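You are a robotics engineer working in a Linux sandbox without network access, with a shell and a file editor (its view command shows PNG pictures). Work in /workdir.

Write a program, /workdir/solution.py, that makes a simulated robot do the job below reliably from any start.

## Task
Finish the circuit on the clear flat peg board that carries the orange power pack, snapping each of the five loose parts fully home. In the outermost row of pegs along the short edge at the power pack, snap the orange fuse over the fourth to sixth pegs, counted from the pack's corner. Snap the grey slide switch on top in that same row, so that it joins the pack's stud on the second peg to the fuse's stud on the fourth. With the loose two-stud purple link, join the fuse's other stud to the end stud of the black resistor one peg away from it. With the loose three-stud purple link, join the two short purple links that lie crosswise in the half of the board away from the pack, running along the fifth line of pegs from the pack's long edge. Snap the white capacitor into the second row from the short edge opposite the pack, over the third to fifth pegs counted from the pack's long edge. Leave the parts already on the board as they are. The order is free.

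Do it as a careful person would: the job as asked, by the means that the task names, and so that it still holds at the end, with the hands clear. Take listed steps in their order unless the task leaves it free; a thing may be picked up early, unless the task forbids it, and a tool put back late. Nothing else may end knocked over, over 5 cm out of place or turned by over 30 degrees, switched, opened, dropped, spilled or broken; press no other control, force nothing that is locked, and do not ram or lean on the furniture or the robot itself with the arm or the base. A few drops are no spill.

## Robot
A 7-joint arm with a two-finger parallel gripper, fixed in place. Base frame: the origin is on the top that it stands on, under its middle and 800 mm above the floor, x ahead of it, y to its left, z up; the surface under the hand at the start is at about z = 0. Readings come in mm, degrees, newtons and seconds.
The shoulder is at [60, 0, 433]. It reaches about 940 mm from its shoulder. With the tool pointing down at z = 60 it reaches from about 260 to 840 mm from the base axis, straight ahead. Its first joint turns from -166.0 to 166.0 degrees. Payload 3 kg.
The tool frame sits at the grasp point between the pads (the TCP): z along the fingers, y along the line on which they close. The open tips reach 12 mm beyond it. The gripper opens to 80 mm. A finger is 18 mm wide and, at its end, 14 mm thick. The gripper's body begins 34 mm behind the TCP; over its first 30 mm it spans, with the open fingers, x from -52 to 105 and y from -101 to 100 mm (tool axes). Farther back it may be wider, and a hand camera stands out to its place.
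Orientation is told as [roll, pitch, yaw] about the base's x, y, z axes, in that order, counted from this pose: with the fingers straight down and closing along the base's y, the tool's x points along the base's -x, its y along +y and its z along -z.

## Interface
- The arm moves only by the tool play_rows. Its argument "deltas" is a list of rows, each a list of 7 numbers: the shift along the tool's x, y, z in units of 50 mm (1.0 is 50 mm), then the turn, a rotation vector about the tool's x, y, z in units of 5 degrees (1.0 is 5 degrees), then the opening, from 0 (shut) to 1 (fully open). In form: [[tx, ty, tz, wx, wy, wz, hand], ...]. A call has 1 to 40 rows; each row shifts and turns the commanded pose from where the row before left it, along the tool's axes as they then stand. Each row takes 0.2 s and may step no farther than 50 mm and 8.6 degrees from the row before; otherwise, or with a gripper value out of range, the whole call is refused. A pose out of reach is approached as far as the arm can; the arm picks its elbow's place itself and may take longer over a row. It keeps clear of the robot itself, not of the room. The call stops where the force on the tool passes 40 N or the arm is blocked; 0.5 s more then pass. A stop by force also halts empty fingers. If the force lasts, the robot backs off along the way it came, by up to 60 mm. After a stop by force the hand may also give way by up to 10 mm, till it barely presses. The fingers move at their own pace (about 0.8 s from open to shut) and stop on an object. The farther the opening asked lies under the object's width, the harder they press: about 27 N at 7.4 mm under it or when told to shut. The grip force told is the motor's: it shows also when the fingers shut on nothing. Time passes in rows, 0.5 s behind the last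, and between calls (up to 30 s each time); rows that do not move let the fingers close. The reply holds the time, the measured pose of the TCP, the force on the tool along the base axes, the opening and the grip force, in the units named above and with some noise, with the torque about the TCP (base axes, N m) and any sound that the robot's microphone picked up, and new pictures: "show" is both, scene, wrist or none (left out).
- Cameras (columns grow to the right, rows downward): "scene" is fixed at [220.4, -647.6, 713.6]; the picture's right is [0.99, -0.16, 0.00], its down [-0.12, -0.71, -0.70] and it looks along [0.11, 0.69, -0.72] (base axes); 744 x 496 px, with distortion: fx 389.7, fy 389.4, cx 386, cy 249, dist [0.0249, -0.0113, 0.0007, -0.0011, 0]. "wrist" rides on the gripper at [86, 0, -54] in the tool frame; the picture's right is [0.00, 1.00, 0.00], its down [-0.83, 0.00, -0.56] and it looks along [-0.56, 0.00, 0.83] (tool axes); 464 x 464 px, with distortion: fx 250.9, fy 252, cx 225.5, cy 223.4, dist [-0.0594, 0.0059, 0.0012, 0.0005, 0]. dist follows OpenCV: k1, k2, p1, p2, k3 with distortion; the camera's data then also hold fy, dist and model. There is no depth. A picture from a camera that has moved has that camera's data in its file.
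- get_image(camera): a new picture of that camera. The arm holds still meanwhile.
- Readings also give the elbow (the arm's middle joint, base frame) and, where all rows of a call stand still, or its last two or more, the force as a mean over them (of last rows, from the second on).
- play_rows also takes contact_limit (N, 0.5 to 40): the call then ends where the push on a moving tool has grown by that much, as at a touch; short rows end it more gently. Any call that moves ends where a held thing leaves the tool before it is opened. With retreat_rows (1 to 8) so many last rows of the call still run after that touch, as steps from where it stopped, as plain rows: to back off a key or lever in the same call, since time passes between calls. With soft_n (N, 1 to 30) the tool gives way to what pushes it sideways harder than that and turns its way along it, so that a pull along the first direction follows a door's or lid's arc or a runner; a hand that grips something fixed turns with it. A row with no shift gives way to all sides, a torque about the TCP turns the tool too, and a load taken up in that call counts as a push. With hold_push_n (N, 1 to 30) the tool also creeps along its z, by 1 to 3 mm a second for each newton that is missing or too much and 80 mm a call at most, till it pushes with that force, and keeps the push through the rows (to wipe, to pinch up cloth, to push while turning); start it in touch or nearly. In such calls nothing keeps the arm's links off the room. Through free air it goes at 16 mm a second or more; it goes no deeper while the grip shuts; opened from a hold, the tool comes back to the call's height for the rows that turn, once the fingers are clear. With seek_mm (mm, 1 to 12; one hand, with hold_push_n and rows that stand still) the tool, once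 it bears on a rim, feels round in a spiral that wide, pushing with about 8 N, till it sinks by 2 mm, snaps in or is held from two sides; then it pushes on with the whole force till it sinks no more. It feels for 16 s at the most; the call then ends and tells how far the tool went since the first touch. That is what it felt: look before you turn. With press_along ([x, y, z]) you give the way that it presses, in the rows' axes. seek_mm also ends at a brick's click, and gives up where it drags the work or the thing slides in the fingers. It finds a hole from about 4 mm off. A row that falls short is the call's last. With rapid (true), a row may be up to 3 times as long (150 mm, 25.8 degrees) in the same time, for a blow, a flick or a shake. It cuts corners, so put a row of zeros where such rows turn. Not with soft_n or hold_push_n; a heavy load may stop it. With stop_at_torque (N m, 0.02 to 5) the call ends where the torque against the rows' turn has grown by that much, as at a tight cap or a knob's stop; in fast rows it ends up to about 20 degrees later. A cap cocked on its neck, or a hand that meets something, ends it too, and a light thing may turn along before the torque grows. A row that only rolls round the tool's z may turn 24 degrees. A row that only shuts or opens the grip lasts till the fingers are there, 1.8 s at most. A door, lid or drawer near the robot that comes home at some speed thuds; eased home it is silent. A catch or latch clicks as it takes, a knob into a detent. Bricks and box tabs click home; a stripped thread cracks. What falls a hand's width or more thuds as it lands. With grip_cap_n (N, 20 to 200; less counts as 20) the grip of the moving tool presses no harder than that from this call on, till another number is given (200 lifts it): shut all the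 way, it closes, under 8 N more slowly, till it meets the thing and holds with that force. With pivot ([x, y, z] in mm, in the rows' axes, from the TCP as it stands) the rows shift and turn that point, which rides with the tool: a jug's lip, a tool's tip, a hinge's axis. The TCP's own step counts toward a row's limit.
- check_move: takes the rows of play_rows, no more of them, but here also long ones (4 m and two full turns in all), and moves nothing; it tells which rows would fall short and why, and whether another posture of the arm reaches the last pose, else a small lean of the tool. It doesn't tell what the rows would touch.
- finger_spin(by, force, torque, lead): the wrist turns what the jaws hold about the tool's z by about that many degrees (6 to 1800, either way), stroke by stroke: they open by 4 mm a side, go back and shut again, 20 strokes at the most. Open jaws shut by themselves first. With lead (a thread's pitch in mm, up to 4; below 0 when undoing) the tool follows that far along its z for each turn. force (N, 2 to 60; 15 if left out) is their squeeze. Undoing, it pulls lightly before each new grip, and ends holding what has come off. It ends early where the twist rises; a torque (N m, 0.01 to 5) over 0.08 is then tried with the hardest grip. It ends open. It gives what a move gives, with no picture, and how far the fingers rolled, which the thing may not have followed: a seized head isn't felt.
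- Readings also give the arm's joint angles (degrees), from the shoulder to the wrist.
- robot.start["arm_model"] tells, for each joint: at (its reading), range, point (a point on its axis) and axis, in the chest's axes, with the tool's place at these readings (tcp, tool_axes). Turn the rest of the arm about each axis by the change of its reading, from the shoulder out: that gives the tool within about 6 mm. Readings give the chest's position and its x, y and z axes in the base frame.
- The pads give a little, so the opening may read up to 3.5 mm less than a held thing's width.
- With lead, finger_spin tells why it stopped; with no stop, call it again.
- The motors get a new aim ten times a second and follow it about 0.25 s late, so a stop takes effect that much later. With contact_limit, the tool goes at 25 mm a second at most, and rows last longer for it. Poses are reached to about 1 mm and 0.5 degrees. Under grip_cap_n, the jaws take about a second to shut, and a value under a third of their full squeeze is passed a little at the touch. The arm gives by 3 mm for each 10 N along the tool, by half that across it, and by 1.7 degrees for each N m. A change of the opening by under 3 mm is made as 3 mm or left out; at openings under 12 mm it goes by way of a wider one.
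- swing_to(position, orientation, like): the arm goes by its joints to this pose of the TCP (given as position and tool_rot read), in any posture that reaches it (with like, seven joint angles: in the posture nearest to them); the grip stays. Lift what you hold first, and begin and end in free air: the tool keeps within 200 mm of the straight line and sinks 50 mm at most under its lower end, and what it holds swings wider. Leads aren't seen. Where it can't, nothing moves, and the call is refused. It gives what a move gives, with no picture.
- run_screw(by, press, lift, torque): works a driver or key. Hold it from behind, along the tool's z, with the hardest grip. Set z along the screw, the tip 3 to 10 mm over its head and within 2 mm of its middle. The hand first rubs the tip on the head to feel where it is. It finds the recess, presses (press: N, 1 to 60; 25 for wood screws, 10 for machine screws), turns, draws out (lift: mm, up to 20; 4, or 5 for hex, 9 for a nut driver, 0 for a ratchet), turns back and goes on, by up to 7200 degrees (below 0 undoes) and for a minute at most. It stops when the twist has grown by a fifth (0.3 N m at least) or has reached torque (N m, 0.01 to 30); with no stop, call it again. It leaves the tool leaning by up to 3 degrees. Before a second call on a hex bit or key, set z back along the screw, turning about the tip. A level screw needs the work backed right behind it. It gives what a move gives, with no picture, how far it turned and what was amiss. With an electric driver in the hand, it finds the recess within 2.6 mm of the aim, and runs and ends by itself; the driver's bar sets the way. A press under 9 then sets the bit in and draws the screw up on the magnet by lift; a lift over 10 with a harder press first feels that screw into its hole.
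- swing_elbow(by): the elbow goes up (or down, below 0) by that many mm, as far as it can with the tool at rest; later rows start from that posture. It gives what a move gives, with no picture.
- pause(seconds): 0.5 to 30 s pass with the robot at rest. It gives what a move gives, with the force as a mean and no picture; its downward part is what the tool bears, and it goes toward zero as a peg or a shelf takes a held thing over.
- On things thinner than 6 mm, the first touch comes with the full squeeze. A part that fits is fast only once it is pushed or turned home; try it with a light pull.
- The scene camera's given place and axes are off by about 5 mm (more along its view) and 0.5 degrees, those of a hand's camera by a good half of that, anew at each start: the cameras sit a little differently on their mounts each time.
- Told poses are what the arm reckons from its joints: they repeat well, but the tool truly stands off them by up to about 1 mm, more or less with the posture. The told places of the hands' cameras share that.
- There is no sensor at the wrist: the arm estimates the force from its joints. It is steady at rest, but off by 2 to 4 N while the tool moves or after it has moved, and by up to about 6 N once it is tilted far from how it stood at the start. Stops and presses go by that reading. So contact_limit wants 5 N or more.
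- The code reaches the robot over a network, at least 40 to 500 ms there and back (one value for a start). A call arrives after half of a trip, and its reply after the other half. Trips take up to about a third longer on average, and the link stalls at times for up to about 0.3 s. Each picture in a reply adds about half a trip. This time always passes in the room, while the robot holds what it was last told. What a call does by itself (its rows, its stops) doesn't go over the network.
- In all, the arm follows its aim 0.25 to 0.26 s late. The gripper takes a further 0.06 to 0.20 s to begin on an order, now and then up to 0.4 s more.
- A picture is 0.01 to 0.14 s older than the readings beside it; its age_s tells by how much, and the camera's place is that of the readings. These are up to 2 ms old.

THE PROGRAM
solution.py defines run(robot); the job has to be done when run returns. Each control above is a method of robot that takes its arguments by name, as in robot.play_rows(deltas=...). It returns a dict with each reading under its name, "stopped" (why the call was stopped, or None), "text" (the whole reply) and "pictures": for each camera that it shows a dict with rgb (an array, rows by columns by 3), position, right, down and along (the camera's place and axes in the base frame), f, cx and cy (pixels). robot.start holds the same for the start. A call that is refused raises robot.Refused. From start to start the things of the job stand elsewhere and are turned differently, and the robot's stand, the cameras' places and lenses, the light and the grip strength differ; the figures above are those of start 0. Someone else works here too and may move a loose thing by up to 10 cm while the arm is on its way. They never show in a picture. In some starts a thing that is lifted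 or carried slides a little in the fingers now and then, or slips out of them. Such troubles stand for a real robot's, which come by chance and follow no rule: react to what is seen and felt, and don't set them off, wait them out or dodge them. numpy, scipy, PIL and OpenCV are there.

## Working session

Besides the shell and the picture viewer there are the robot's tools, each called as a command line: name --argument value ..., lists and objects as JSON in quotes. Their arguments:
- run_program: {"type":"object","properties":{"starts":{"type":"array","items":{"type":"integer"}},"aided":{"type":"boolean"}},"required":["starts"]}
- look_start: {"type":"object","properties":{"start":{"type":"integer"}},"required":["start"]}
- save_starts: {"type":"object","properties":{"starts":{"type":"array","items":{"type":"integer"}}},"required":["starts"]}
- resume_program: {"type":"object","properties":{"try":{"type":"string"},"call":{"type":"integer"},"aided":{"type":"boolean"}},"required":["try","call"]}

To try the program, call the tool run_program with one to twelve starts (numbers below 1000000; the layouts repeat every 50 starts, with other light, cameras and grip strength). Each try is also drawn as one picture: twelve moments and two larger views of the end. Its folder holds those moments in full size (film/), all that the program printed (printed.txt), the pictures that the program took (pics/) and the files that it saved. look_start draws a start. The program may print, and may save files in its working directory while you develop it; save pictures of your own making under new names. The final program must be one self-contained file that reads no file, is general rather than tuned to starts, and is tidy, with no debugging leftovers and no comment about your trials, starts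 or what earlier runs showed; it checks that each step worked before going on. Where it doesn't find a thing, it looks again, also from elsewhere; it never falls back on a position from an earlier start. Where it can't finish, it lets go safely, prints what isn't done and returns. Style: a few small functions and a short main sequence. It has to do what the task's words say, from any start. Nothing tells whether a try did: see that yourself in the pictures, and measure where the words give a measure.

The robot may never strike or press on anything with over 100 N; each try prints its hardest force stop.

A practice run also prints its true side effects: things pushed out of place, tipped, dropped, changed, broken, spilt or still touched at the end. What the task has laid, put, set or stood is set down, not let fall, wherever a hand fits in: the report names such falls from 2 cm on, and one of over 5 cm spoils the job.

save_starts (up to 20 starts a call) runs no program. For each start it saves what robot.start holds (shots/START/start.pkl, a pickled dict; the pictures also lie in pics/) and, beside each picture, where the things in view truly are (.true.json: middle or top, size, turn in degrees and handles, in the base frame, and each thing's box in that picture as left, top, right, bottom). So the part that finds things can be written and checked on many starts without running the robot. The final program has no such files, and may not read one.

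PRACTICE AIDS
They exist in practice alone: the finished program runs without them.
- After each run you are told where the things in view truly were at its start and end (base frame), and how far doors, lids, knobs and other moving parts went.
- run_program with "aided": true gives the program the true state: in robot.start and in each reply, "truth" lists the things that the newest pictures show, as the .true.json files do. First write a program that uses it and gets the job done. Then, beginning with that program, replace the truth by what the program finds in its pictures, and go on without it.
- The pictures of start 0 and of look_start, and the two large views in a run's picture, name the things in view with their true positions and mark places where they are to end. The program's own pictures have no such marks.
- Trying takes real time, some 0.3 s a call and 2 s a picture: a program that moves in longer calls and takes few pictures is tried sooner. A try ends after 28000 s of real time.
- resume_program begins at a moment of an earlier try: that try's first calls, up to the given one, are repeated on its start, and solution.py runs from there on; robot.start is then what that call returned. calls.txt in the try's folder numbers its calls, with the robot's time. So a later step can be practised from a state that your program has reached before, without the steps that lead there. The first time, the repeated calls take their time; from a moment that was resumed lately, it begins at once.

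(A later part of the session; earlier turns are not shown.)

```bash
cd /workdir; wc -l dev/p1.py dev/p2.py dev/p3.py; cat dev/build.sh; cat dev/p3.py
```

```text
  488 dev/p1.py
  172 dev/p2.py
  527 dev/p3.py
 1187 total
#!/bin/bash
cd /workdir; cat dev/p1.py dev/p2.py dev/p3.py "$@" > solution.py; python3 -c "import ast;ast.parse(open('solution.py').read())"; wc -l solution.py


# The job

class Bench:
    """The arm, and what it knows of the board and the loose parts."""

    def __init__(self, robot):
        self.arm = Arm(robot)
        self.start = None
        self.mount = np.eye(4)
        self.board = None
        self.dark = None
        self.bearings = []
        self.slid = np.zeros(2)
        self.fitted = list(FITTED)
        self.loose = {}
        self.touched = {}
        self.tried = {}
        self.missed = []
        self.load = self.held = None
        self.wary = self.tipped = False
        self.rolls = 0

    def parts(self):
        return [(seat.name, seated(seat)) for seat in self.fitted]

    def known_parts(self, but=None):
        """The fitted and the loose parts with their poses on the table."""
        return ([(name, self.board @ place) for name, place in self.parts()]
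                + [(name, T) for name, T in self.loose.items() if name != but])

    def open_seats(self):
        return [seat for seat in WANTED if seat not in self.fitted]

    def snapped(self):
        return self.fitted[len(FITTED):]

    def is_fast(self):
        """Whether as many parts were heard to stay latched as have been snapped home."""
        return self.arm.latched >= len(self.snapped())

    # Looking

    def look(self):
        return View(self.arm.robot.get_image(camera="wrist")["pictures"]["wrist"], self.mount)

    def look_from(self, T, height, twist):
        self.arm.soar(perch(T, height, twist))
        return self.look()

    def look_round(self, T, height, spread=0):
        """Views from four sides, one after the other."""
        twists = (-90, 0, 90, 180) if polar(self.arm.hand)[3] < 45 else (180, 90, 0, -90)
        return (self.look_from(T @ pose(yaw=-twist) @ pose(spread), height, twist) for twist in twists)

    def track_board(self, view):
        """Updates the board's pose from a view; gives whether the view bears it out."""
        board, (agree,) = refine([view], self.parts(), self.board, (3, 3, 0, 1, 0, 0), (4, 2))
        if agree.sum() < max(3, 0.6 * len(agree)):
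            return False
        self.board = board
        return True

    def check_board(self, view):
        if not self.track_board(view):
            self.find_board([self.board])
            raise Setback("the board has moved")

    def find_board(self, places):
        for place in places:
            for view in self.look_round(place, 270):
                for _, rough in spot(view, "board", 12)[:2]:
                    board, (agree,) = refine([view], self.parts(), rough, (10, 10, 0, 5, 0, 0), (7, 3))
                    if agree.sum() >= max(12, 0.7 * len(agree)):
                        self.board = board
                        return
        raise Setback("the board isn't in sight")

    def survey(self):
        """Finds the board, calibrates the hand's camera on it, and maps what stands round it."""
        self.arm.leave_mast()
        self.start = self.arm.hand
        scene = View(self.arm.robot.get_image(camera="scene")["pictures"]["scene"], on_hand=False)
        self.find_board([T for _, T in spot(scene, "board", 12) if polar(T)[0] < 950][:3] + [self.start])
        high = list(self.look_round(self.board, 270))
        views = high + list(self.look_round(self.board, 140, spread=45))
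        self.board, agree = refine(views, self.parts(), self.board, (5, 5, 0, 2, 0, 0), (7, 3, 2), (5, 5, 5, 0.5, 0.5, 0.5))
        if any(marks.sum() < 0.5 * len(marks) - 2 for marks in agree):
            raise Setback("the views of the board disagree")
        self.mount = inv(views[0].told) @ views[0].camera
        self.dark = cKDTree(dark_places(high, self.board)[:, :2])
        names = {seat.name for seat in WANTED}
        for view in high:
            self.note_parts(view, names - set(self.loose))
        self.search(names)
        self.bearings = [polar(T)[1] for T in (self.board, *self.loose.values())]

    def is_open(self, points):
        """Which points lie on the board or on the open table, not among the things that stand round."""
        return (off_board(self.board, points) < 10) | (self.dark.query(points[..., :2])[0] > 50)

    def on_table(self, name, T):
        """Whether a part lies flat and face up on the table, clear of the board."""
        line = spine(name, T)
        return not self.tipped and line[:, 2].max() < 3 and off_board(self.board, line).min() > KINDS[name].width / 2

    def note_parts(self, view, names):
        """Notes where named parts lie on the table. Half a long link looks like a short one, so the links compete."""
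        links = {name for name in KINDS if "link" in name}
        hits = [(score + 0.08 * (name == "three-stud link"), name, T)
                for name in sorted(names | (links if links & names else set()))
                for score, T in recognise(view, name, lambda T: self.on_table(name, T) and self.is_open(T[:3, 3]))]
        for score, name, T in sorted(hits, key=lambda hit: hit[0]):
            if name in names and not any(rival > score and norm(other[:2, 3] - T[:2, 3]) < 25 for rival, _, other in hits):
                self.loose[name] = T

    def search(self, names, first=()):
        """Looks round from above all that is known, then round the board, till the named parts are found."""
        ring = [self.board @ pose(yaw=turn) @ pose(280) for turn in range(0, 360, 45)]
        ring = [T for T in sorted(ring, key=lambda T: polar(T)[0]) if self.dark.query(T[:2, 3])[0] > 130]
        visited = []
        while names - set(self.loose):
            places = [T for T in (*first, *self.loose.values(), self.start, *ring, self.board)
                      if all(norm(T[:2, 3] - other[:2, 3]) > 90 for other in visited)]
            if not places:
                return
            visited.append(places[0])
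            for view in self.look_round(places[0], 240):
                self.note_parts(view, names - set(self.loose))
                if not names - set(self.loose):
                    return

    def is_known(self, name, T):
        """Whether what looks like the named part at T is rather a like part that is known to lie there."""
        return any(KINDS[other].width == KINDS[name].width and outline(other, place, T[:3, 3]) < 0
                   and abs(T[:3, 0] @ place[:3, 1]) < 0.3 for other, place in self.known_parts(name))

    def search_closely(self, name, place):
        """Seeks a loose part near a place from four sides at once. It may lie tilted, and a link may have tipped over."""
        views = list(self.look_round(place, 240))
        for view in views:
            self.track_board(view)
        fits = [refine(views, [(name, pose())], at_height(T, 8), (10, 10, 10, 10, 20, 0), (9, 6, 4, 2))[0]
                for view in views for tone, T in spot(view, name, 14)
                if norm(T[:2, 3] - place[:2, 3]) < 170 and self.is_open(T[:3, 3]) and not self.is_known(name, T)
                and (tone > KINDS[name].least[0] or off_board(self.board, T[:3, 3]) < 60)]
        fits = [T for T in fits if resembles(views, name, T) and not self.is_known(name, T)]
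        if fits:
            self.loose[name] = max(fits, key=lambda T: likeness(views, name, T))
            self.tipped = "link" in name and is_on_edge(views, name, self.loose[name])
        elif "link" in name and name in self.touched:
            if (T := stray_link(views, name, self.touched[name], self.known_parts(), self.is_open)) is not None:
                self.loose[name], self.tipped = T, True

    def locate(self, name):
        """The rough pose of a loose part, freshly seen."""
        last = self.loose.pop(name, self.touched.get(name, self.board))
        self.tipped = False
        if not self.wary:
            self.note_parts(self.look_from(last, 150, 90), {name})
        if name not in self.loose:
            self.search_closely(name, last)
        self.search({name}, [last])
        if name not in self.loose:
            raise Setback(f"the {name} isn't in sight")
        return self.loose[name]

    def track_part(self, view, name, T, freedom, plays):
        view.mask(name, T, True)
        T, (agree,) = refine([view], [(name, pose())], T, freedom, plays)
        if agree.sum() < len(marks(name)) - (2 if KINDS[name].ink else 1):
            raise Setback(f"the {name} isn't where it was expected")
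        return T

    def track_load(self, view):
        """Updates the held part's pose in the hand. It has either slid down between the fingers or sits a little aside."""
        expected = self.arm.hand @ self.held
        T = self.track_part(view, self.load, expected, (1, 1, 2, 1, 1.5, 0), (6, 3, 2))
        if T[2, 3] > expected[2, 3] - 1.2:
            T = self.track_part(view, self.load, expected, (2, 1, 0.5, 1, 1, 0), (4, 2))
        self.held = inv(self.arm.hand) @ T

    # Planning

    def has_room(self, hand, spare=0):
        """Whether a hand pose is in range and clear of what stands round the work."""
        return (REACH[0] + spare < norm(apply(hand, WRIST)[:2] - SHOULDER) < REACH[1] - spare
                and TWIST[0] + spare / 4 < polar(hand)[3] < TWIST[1] - spare / 4
                and self.dark.query(apply(hand, PALM)[:, :2])[0].min() > 8 + spare)

    def clash(self, points, name=None):
        """How deep points lie in the board or in the parts, but for the named loose one."""
        local = apply(inv(self.board), points)[:, :2]
        tops = [(abs(local - block[:2]) < block[2:4]).all(1) * block[4] for block in BLOCKS]
        tops += [(tops[0] > 0) * (norm((local + (14, 0)) % 28 - 14, axis=1) < 4) * (PLATE + STUD)]
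        tops += [relief(other, T, points) for other, T in self.known_parts(name)]
        return max(0, (np.max(tops, 0) - points[:, 2]).max())

    def is_free(self, hand, spare=0):
        """Whether a hand pose has room, and the gripper's body is clear of the board's pack and lead too."""
        return self.has_room(hand, spare) and not self.clash(apply(hand, PALM))

    def trouble(self, name, T, grip):
        """How much speaks against a grip on a part that lies at T; 0 if nothing does."""
        hand = T @ gripping(grip)
        distance = norm(apply(hand, WRIST)[:2] - SHOULDER)
        return (abs(distance - np.clip(distance, *REACH)) + 100 * (not TWIST[0] < polar(hand)[3] < TWIST[1])
                + 100 * (not self.has_room(hand))
                + 3 * self.clash(np.vstack([fingers(hand, opening_for(name, grip)), apply(hand, PALM)]), name))

    def side(self, seat, board, spare=0):
        """The way round in which the hand can serve a seat, or None. At 180 the camera is away from the pack."""
        for side in (180, 0):
            hands = (board @ seated(seat) @ pose(at, yaw=side) for at in {seat.grip.at, seat.press})
            if all(norm(hand[:2, 3] - SHOULDER) < FINE_REACH - spare and self.has_room(hand, spare) for hand in hands):
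                return side

    def sweep(self, shift):
        """The board's poses along a shift."""
        return [pose(*shift * part) @ self.board for part in np.linspace(0, 1, 12)]

    def in_the_way(self, shift):
        return [name for name, T in self.loose.items()
                if min(off_board(board, spine(name, T)).min() for board in self.sweep(shift)[1:]) < 25]

    def board_can_slide(self, shift):
        rim = grid(*BOARD, 0.08).reshape(-1, 3)
        gaps = [self.dark.query(apply(board, rim)[:, :2])[0].min() for board in self.sweep(shift)]
        return min(gaps) > min(gaps[0] - 3, 14) and self.handle(shift) is not None

    def handle(self, shift):
        """The hand pose on a bare place, nearest the board's middle, by which the board can be slid; or None."""
        for place in HANDLES[is_bare(HANDLES, 15)]:
            for hand in pressings(apply(self.board, place), shift):
                if self.is_free(hand) and self.has_room(pose(*shift) @ hand) and is_bare(fingers(inv(self.board) @ hand, 0), 6).all():
                    return hand

    def plan_slide(self, groups):
        """A short shift of the board, past few loose parts, that brings one of the groups of seats into reach."""
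        for seats in groups:
            shifts = (shift for shift in SHIFTS if all(self.side(seat, pose(*shift) @ self.board, 16) is not None for seat in seats))
            for shift in sorted(islice(shifts, 300), key=lambda shift: norm(shift) + 80 * len(self.in_the_way(shift))):
                if self.board_can_slide(shift):
                    return shift
        raise Setback("the board can't be brought into reach")

    def rolling(self, name, T, spare=0):
        """The upright hand pose that takes a link at T by its ends, if the hand can lean to and fro there; or None."""
        for side in (90, -90):
            upright = pose(*T[:2, 3], yaw=heading(T) + side)
            distance, _, _, twist, _, _ = polar(upright)
            hands = [upright @ pose(x * spare, y * spare) @ pinching(lean) for lean in ROLL for x in (-1, 1) for y in (-1, 1)]
            if (abs(twist) < 25 and ROLL_REACH[0] + spare < distance < ROLL_REACH[1] - spare
                    and all(self.is_free(hand) and not self.clash(fingers(hand, 80), name) for hand in hands)):
                return upright

    def is_handy(self, T):
        """Whether the hand has room to grip the held part anywhere along it, or to roll it over, if it lies about at T."""
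        if self.tipped:
            return self.rolling(self.load, T, 10) is not None
        places = [T @ pose(x, y) for x in (-30, 30) for y in (-8, 8)]
        return any(all(self.is_free(place @ gripping(Grip(side=side)), 15) for place in places) for side in (0, 180))

    def free_place(self, boards):
        """The nearest handy place where the held part has bare table all round, clear of some poses of the board too."""
        now = self.arm.hand @ self.held
        margin = grid(KINDS[self.load].length / 2 + 35, 45, 0.1).reshape(-1, 3)
        for shift in SHIFTS:
            bearing = polar(pose(*shift) @ now)[1]
            T = pose(*now[:2, 3] + shift, yaw=bearing + 90 if self.tipped else heading(now))
            if (min(self.bearings) - 18 < bearing < max(self.bearings) + 18
                    and all(off_board(board, apply(T, margin)).min() > 0 for board in (self.board, *boards))
                    and self.is_free(T @ inv(self.held)) and self.is_handy(T) and not self.clash(apply(T, margin), self.load)):
                return T
        raise Setback(f"there is no room for the {self.load}")

    # Sliding

    def slide_board(self, shift):
        hand = self.handle(shift)
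        if hand is None:
            raise Setback("the board has no place to slide it by")
        self.arm.approach(pose(z=60) @ hand, 80)
        self.check_board(self.look())
        self.arm.open(0)
        before = self.board
        try:
            self.arm.drag(hand, shift)
        finally:
            self.find_board([self.arm.hand, before])
            self.slid += self.board[:2, 3] - before[:2, 3]

    def bring_in_reach(self, seat):
        """Slides the board, if need be, till the hand can serve a seat; gives the way round in which it can."""
        if self.side(seat, self.board) is None:
            shift = self.plan_slide([{seat, *self.open_seats()}, {seat}])
            for name in self.in_the_way(shift):
                self.move_aside(name, self.locate(name), self.sweep(shift))
            self.slide_board(shift)
        if self.side(seat, self.board) is None:
            raise Setback("the board didn't slide far enough")
        return self.side(seat, self.board)

    def return_board(self):
        """Slides the board back to where it stood."""
        if norm(self.slid) > 15:
            self.slide_board(-self.slid)
        if norm(self.slid) > 15:
            raise Setback("the board isn't back in its place")

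    # Handling

    def pick(self, name, T, grip):
        """Grips a loose part and lifts it. The hand looks twice on the way down, or else feels its way."""
        arm, hold = self.arm, gripping(grip)
        if not self.has_room(T @ hold):
            raise Setback(f"the hand has no room at the {name}")
        self.touched[name] = T
        arm.approach(T @ hold @ pose(z=45), opening_for(name, grip))
        if self.on_table(name, T) and not self.clash(fingers(T @ hold, arm.opening), name):
            for height, plays in ((12, (5, 2)), (6, (2,))):
                T = at_height(self.track_part(self.look(), name, T, (5, 5, 0.5, 5, 0, 0), plays), 0)
                arm.move(T @ hold @ pose(z=height), 1.0)
        else:
            arm.move(T @ hold @ pose(z=24), 1.0)
        arm.touch(pose(z=0 if grip.cant else -0.6) @ T @ hold)
        short = (arm.hand - T @ hold)[2, 3]
        if short > 2.5 + 0.5 * len(self.missed):
            raise Setback(f"the fingers met something beside the {name}")
        arm.open(0)
        if not (1 if self.tipped else span(name, grip) - 4) < arm.reply["gripper_width"] < span(name, grip) + 2:
            arm.open(opening_for(name, grip))
            raise Setback(f"the {name} isn't in the fingers")
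        self.load, self.held = name, inv(pose(z=short) @ gripping(grip._replace(skew=0, cant=0)))
        arm.move(pose(z=CARRY - spine(name, T)[:, 2].min()) @ arm.hand)

    def release(self):
        self.loose[self.load] = self.touched[self.load] = self.arm.hand @ self.held
        self.arm.open(np.clip(self.arm.reply["gripper_width"] + 5, 17, 80))
        self.load = None
        self.arm.move(pose(z=25) @ self.arm.hand)

    def carry(self, goal):
        """Takes the held part to above a pose, as low as the pack and its lead allow."""
        hand = at_height(goal, CARRY) @ inv(self.held)
        width = KINDS[self.load].width
        load = apply(self.held, grid(KINDS[self.load].length / 2 + 10, width / 2 + 20, 0.1).reshape(-1, 3))
        way = route(at_height(self.arm.hand, hand[2, 3]), hand, 10)
        self.arm.travel(hand, hand[2, 3] + max(self.clash(apply(T, np.vstack([load, PALM])), self.load) for T in way))

    def place(self, seat):
        """Sets the held part on its seat, guided by the marks on the part and on the board."""
        arm, name = self.arm, seat.name
        self.carry(self.board @ seated(seat))
        for height, follow_board in ((7, self.check_board), (4, self.track_board)):
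            view = self.look()
            view.mask(name, arm.hand @ self.held, False)
            follow_board(view)
            self.track_load(view)
            goal = self.board @ seated(seat) @ inv(self.held)
            arm.move(pose(z=height) @ goal, 0.6)
        arm.touch(pose(z=-2) @ goal)
        self.release()

    def miss(self, seat):
        """How far the points of the part at a seat lie beside their places."""
        view = self.look()
        self.track_board(view)
        home = self.board @ seated(seat)
        T = self.track_part(view, seat.name, home @ pose(z=1), (2, 2, 0.5, 2, 1, 0), (3, 2))
        return (spine(seat.name, T) - spine(seat.name, home))[:, :2]

    def hover(self, seat, side):
        self.arm.approach(self.board @ seated(seat) @ pose(z=40, yaw=side), KINDS[seat.name].width + 8)

    def push(self, seat, side, aslant=np.zeros(2)):
        """Presses once on the part at a seat. The fingers stand astride a slider."""
        top = self.board @ seated(seat) @ pose(seat.press, 0, BODY + TIP, side)
        self.arm.open(13 if seat.name == "switch" else 0)
        self.arm.move(pose(z=20) @ top)
        self.arm.move(pose(z=8) @ top, 0.7)
        self.arm.press(pose(z=-3) @ top, aslant)

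    def snap(self, seat, side):
        """Presses a seated part down and toward its place till it is heard to latch."""
        for _ in range(5):
            miss = self.miss(seat)
            if norm(miss, axis=1).max() > 3.5:
                raise Setback(f"the {seat.name} lies beside its seat")
            self.push(seat, side, -0.35 * miss.mean(0) / max(norm(miss.mean(0)), 0.8))
            if self.arm.snaps > self.tried[seat]:
                return
            self.arm.open(KINDS[seat.name].width + 8)
        raise Setback(f"the {seat.name} didn't snap home")

    def secure(self):
        """Presses the snapped parts again, first the last one and then from the bottom up, till none is loose."""
        for seat in self.snapped()[-1:] * 4 + sorted(self.snapped() * 2, key=WANTED.index):
            if not self.is_fast():
                side = self.bring_in_reach(seat)
                self.hover(seat, side)
                self.check_board(self.look())
                self.push(seat, side)
        if not self.is_fast():
            raise Setback("a part has come loose")

    def lay_aside(self, boards=()):
        """Sets the held part down on the bare table."""
        T = self.free_place(boards)
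        self.carry(T)
        self.arm.move(pose(z=12) @ T @ inv(self.held))
        self.arm.touch(pose(z=-6) @ T @ inv(self.held))
        self.release()

    def draw_clear(self, name, T):
        """Slides a part that lies against the board away from it, with a finger on either side of its middle."""
        local = apply(inv(self.board), T[:3, 3])[:2]
        axis = np.argmax(abs(local) - BOARD)
        hands = [pose(*T[:2, 3], T[2, 3] + BODY + TIP, heading(T) + side) for side in (-90, 90)]
        hand = max(hands, key=lambda hand: self.has_room(hand) - self.clash(apply(hand, PALM)))
        self.arm.approach(pose(z=40) @ hand, 22)
        self.arm.drag(hand, 40 * np.sign(local[axis]) * self.board[:2, axis])

    def move_aside(self, name, T, boards=()):
        """Takes a part to a free place by the plainest good grip, rather one unlike those that have just missed it."""
        grip = min(grips(name), key=lambda grip: (
            self.trouble(name, T, grip) + 0.02 * (abs(grip.at) + grip.side % 180 + grip.lean) + 0.1 * abs(grip.skew + grip.across + grip.cant)
            + 5 * sum(abs(grip.at - other.at) + abs(opening_for(name, grip) - opening_for(name, other)) < 8 for other in self.missed)))
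        if off_board(self.board, T[:3, 3]) > 0 and self.clash(fingers(T @ gripping(grip), opening_for(name, grip)), name) > 1:
            return self.draw_clear(name, T)
        self.missed.append(grip)
        self.pick(name, T, grip)
        self.missed.clear()
        self.lay_aside(boards)

    def roll_over(self, name, upright):
        """Pinches a tipped link by its ends and rolls it onto its next face. The way it rolls changes every second time."""
        arm, (first, last) = self.arm, ROLL if self.rolls % 4 < 2 else ROLL[::-1]
        self.rolls += 1
        arm.approach(pose(z=15) @ upright @ pinching(first), 80)
        arm.touch(upright @ pinching(first))
        arm.open(0)
        if abs(arm.reply["gripper_width"] - KINDS[name].length) > 4:
            arm.open(80)
            raise Setback(f"the {name} isn't held by its ends")
        self.load, self.held = name, inv(arm.hand) @ self.loose[name]
        arm.travel(pose(z=8) @ upright @ pinching(last), 35)
        arm.touch(pose(z=-2) @ upright @ pinching(last))
        self.release()

    def fetch(self, name, found, grip):
        """Picks a loose part up, after moving or righting it if it can't be gripped that way as it was found."""
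        for _ in range(TRIES):
            for T in sorted((found, found @ pose(yaw=180)), key=lambda T: abs(polar(T @ gripping(grip))[3] - 45)):
                if self.on_table(name, T) and not self.trouble(name, T, grip):
                    return self.pick(name, T, grip)
            if self.tipped and (upright := self.rolling(name, found)) is not None:
                self.roll_over(name, upright)
            else:
                self.move_aside(name, found)
            found = self.locate(name)
        raise Setback(f"the {name} can't be brought to hand")

    def next_seat(self):
        """An untried seat whose support is in place, by preference one in reach; or None. Notes the snaps heard so far."""
        missing = [seat.name for seat in self.open_seats()]
        ready = [seat for seat in WANTED if seat not in self.tried and seat.after not in missing]
        if ready:
            seat = min(ready, key=lambda seat: self.side(seat, self.board) is None)
            self.tried[seat] = self.arm.snaps
            return seat

    def fit(self, seat):
        side = self.bring_in_reach(seat)
        found = self.locate(seat.name)
        if self.tipped or apart(seat.name, found, self.board @ seated(seat)) > 2:
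            self.fetch(seat.name, found, seat.grip._replace(side=side))
            self.place(seat)
        else:
            self.hover(seat, side)
        self.snap(seat, side)
        self.fitted.append(seat)
        del self.loose[seat.name]

    def free_hand(self):
        """Lays aside a part that is still held, or notes where it slipped out; then lifts the hand."""
        self.arm.play([self.arm.hand])
        if self.load and self.arm.reply["gripper_width"] > 1:
            try:
                self.lay_aside()
            except Setback:
                self.arm.touch(at_height(self.arm.hand, 0))
                self.release()
        elif self.load:
            self.loose[self.load] = self.touched[self.load] = self.arm.hand
            self.load = None
        self.arm.rise()

    def persist(self, step, *args):
        """Tries a step till it works, each time with a free hand and every other time warily; gives whether it has."""
        for attempt in range(TRIES):
            self.wary = attempt % 2 == 1
            try:
                self.free_hand()
                step(*args)
                return True
            except Exception as setback:
                print("Setback:", setback)
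        return False


def run(robot):
    bench = Bench(robot)
    if bench.persist(bench.survey):
        while seat := bench.next_seat():
            bench.persist(bench.fit, seat)
            bench.persist(bench.secure)
        for step in (bench.return_board, bench.secure, bench.return_board):
            bench.persist(step)
    bench.persist(bench.arm.rise, 150)
    for seat in WANTED:
        print(f"Snapped home: the {seat.name}." if seat in bench.fitted else f"Not done: the {seat.name} isn't snapped home.")
    if not bench.is_fast():
        print("Not done: a part that was home was heard to come loose.")
    if norm(bench.slid) > 15:
        print("Not done: the board isn't back where it stood.")
```

```bash
cd /workdir; cat dev/p2.py
```

```text
# Moving

def polar(T):
    """A hand pose about the shoulder: distance, bearing, height, twist, pitch and roll."""
    x, y = T[:2, 3] - SHOULDER
    bearing = np.degrees(np.arctan2(y, x))
    roll, pitch, yaw = Rotation.from_matrix(T[:3, :3]).as_euler("xyz", degrees=True)
    return np.array([np.hypot(x, y), bearing, T[2, 3], wrap(yaw - bearing, np.mean(TWIST)), pitch, roll])


def from_polar(distance, bearing, height, twist=0.0, pitch=0.0, roll=0.0):
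    return pose(*SHOULDER, yaw=bearing) @ pose(distance, 0, height, twist, pitch, roll)


def route(start, goal, step=35.0):
    """Hand poses from start to goal that curve round the robot and keep the wrist in its range."""
    first, last = polar(start), polar(goal)
    change = last - first
    length = norm([change[0], change[2], np.radians(change[1]) * max(first[0], last[0])])
    turn = abs(change[1] + change[3]) + norm(change[4:])
    count = int(max(length / step, turn / 7)) + 1
    return [from_polar(*(first + change * (i + 1) / count)) for i in range(count)]


def at_height(T, height):
    return pose(z=height - T[2, 3]) @ T


def perch(T, height=150, twist=None):
    """The upright hand pose high above a pose, or as near to that as the arm reaches."""
    distance, bearing, _, own_twist, _, _ = polar(T)
    return from_polar(np.clip(distance, 355, 730), bearing, height, own_twist if twist is None else twist)


def pressings(point, shift):
    """Hand poses that can press on a point all along a shift, leaning where it is too near or too far."""
    near, far = sorted(norm(point[:2] + part * shift - SHOULDER) for part in (0, 1))
    bearing = polar(pose(*point[:2] + shift / 2))[1]
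    if far > 735:
        ways = [(175, np.interp(far, [735, 800], [0, 16]))]
    elif near < 315:
        ways = [(0, np.interp(near, [200, 315], [28, 0]))]
    else:
        ways = [(twist, 0) for twist in (0, 90, 175, -85)]
    return [pose(*point, bearing + twist, lean) @ pose(-min(lean, 8), 0, TIP) for twist, lean in ways]


class Arm:
    def __init__(self, robot):
        self.robot, self.reply = robot, robot.start
        self.opening = 80.0
        self.snaps = self.pops = 0

    @property
    def hand(self):
        return pose(*self.reply["position"], *self.reply["tool_rot"][::-1])

    @property
    def force(self):
        return np.array(self.reply["force"], float)

    @property
    def latched(self):
        return self.snaps - self.pops

    def note(self, reply):
        """Takes in a reply, counting the parts heard to latch and to unlatch; gives why the arm stopped early, or None."""
        self.reply = reply
        sounds = "".join(re.findall(r"heard:.*", reply["text"]))
        self.snaps += sounds.count("snap")
        self.pops += sounds.count("pop")
        return reply["stopped"]

    def rows(self, path):
        tool = np.diag([-1.0, 1, -1, 1])
        steps = [tool @ inv(start) @ end @ tool for start, end in zip([self.hand] + path, path)]
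        turns = [Rotation.from_matrix(step[:3, :3]).as_rotvec(degrees=True) for step in steps]
        return [np.r_[step[:3, 3] / 50, turn / 5, self.opening / 80].tolist() for step, turn in zip(steps, turns)]

    def play(self, path, **options):
        """Runs through hand poses; gives why the arm stopped early, or None."""
        rows = self.rows(path)
        for i in range(0, len(rows), 40):
            if stopped := self.note(self.robot.play_rows(deltas=rows[i:i + 40], **options)):
                return stopped

    def move(self, goal, within=3.0):
        """Goes to a pose and corrects what is left of the error."""
        ends = np.array([[-30, 0, 0], [30, 0, 0]])
        for _ in range(4):
            stopped = self.play(route(self.hand, goal) + [goal])
            if stopped:
                raise Setback(stopped)
            error = abs(apply(self.hand, ends) - apply(goal, ends)).max()
            if error < within:
                return
        if error > 5:
            raise Setback("a pose is out of reach")

    def rise(self, height=SAFE):
        if self.hand[2, 3] < height - 3:
            self.move(at_height(self.hand, height), within=5.0)

    def swing(self, goal):
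        """Goes from one perch to another by the joints, which keeps the elbow upright; gives whether it has."""
        _, bearing, _, twist, _, _ = polar(goal)
        try:
            return not self.note(self.robot.swing_to(position=goal[:3, 3].tolist(), orientation=[0, 0, float(heading(goal))],
                                                     like=[float(bearing), 20, 0, 130, 0, 30, float(-twist)]))
        except self.robot.Refused:
            return False

    def leave_mast(self):
        """Comes away from the stand's mast. If the forearm lies round it, the hand passes behind it and rises first."""
        _, bearing, height, _, _, _ = polar(self.hand)
        detour = [(480, bearing, height), (480, 170, height)] + [(400, 180, 500, 0, -15), (330, 180, 650, 0, -30)] * 4
        while bearing > 90 and not self.swing(from_polar(480, 80, 280)) and detour:
            self.play(route(self.hand, from_polar(*detour.pop(0))))

    def soar(self, goal):
        """Takes the empty hand to a perch."""
        self.rise()
        if self.hand[2, 3] < 135:
            self.move(perch(self.hand), within=5.0)
        if not self.swing(goal):
            self.move(goal, within=5.0)

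    def approach(self, goal, opening):
        """Takes the empty hand down to a pose from the perch above it."""
        self.soar(perch(goal))
        self.opening = float(opening)
        self.travel(goal, SAFE)

    def travel(self, goal, height):
        """Goes to a pose by way of a height."""
        self.rise(height)
        self.move(at_height(goal, max(height, goal[2, 3])), within=5.0)
        if goal[2, 3] < height:
            self.move(goal, within=2.0)

    def touch(self, goal):
        """Creeps toward a pose till the hand meets something; gives whether it has."""
        return bool(self.play(route(self.hand, goal, 1.0), contact_limit=6.5))

    def open(self, opening):
        self.opening = float(opening)
        self.play([self.hand] * 5)

    def press(self, goal, aslant):
        """Pushes down toward a pose till a snap or 28 N, then eases off. Aslant is the sideways share of the push."""
        rest, snaps, sunk = self.force, self.snaps, np.zeros(3)
        self.touch(goal)
        for _ in range(25):
            push = self.force - rest
            if self.snaps > snaps or push[2] > 28:
                break
            step = np.append(0.2 * (push[:2] + aslant * push[2]), -1.5)
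            sunk += step
            self.play([pose(*step) @ self.hand] * 2)
        eased = pose(*-sunk) @ self.hand
        self.play(route(self.hand, eased, 4.0) + [pose(z=15) @ eased])

    def drag(self, start, shift):
        """Presses the fingers down at a pose and slides what lies there over the table."""
        self.move(pose(z=14) @ start)
        if not self.touch(pose(z=-5) @ start):
            raise Setback("there was nothing to slide")
        self.play([self.hand] * 5, hold_push_n=13)
        self.play([pose(*shift * part) @ self.hand for part in np.linspace(0, 1, int(norm(shift) / 5) + 2)])
        self.rise()
```

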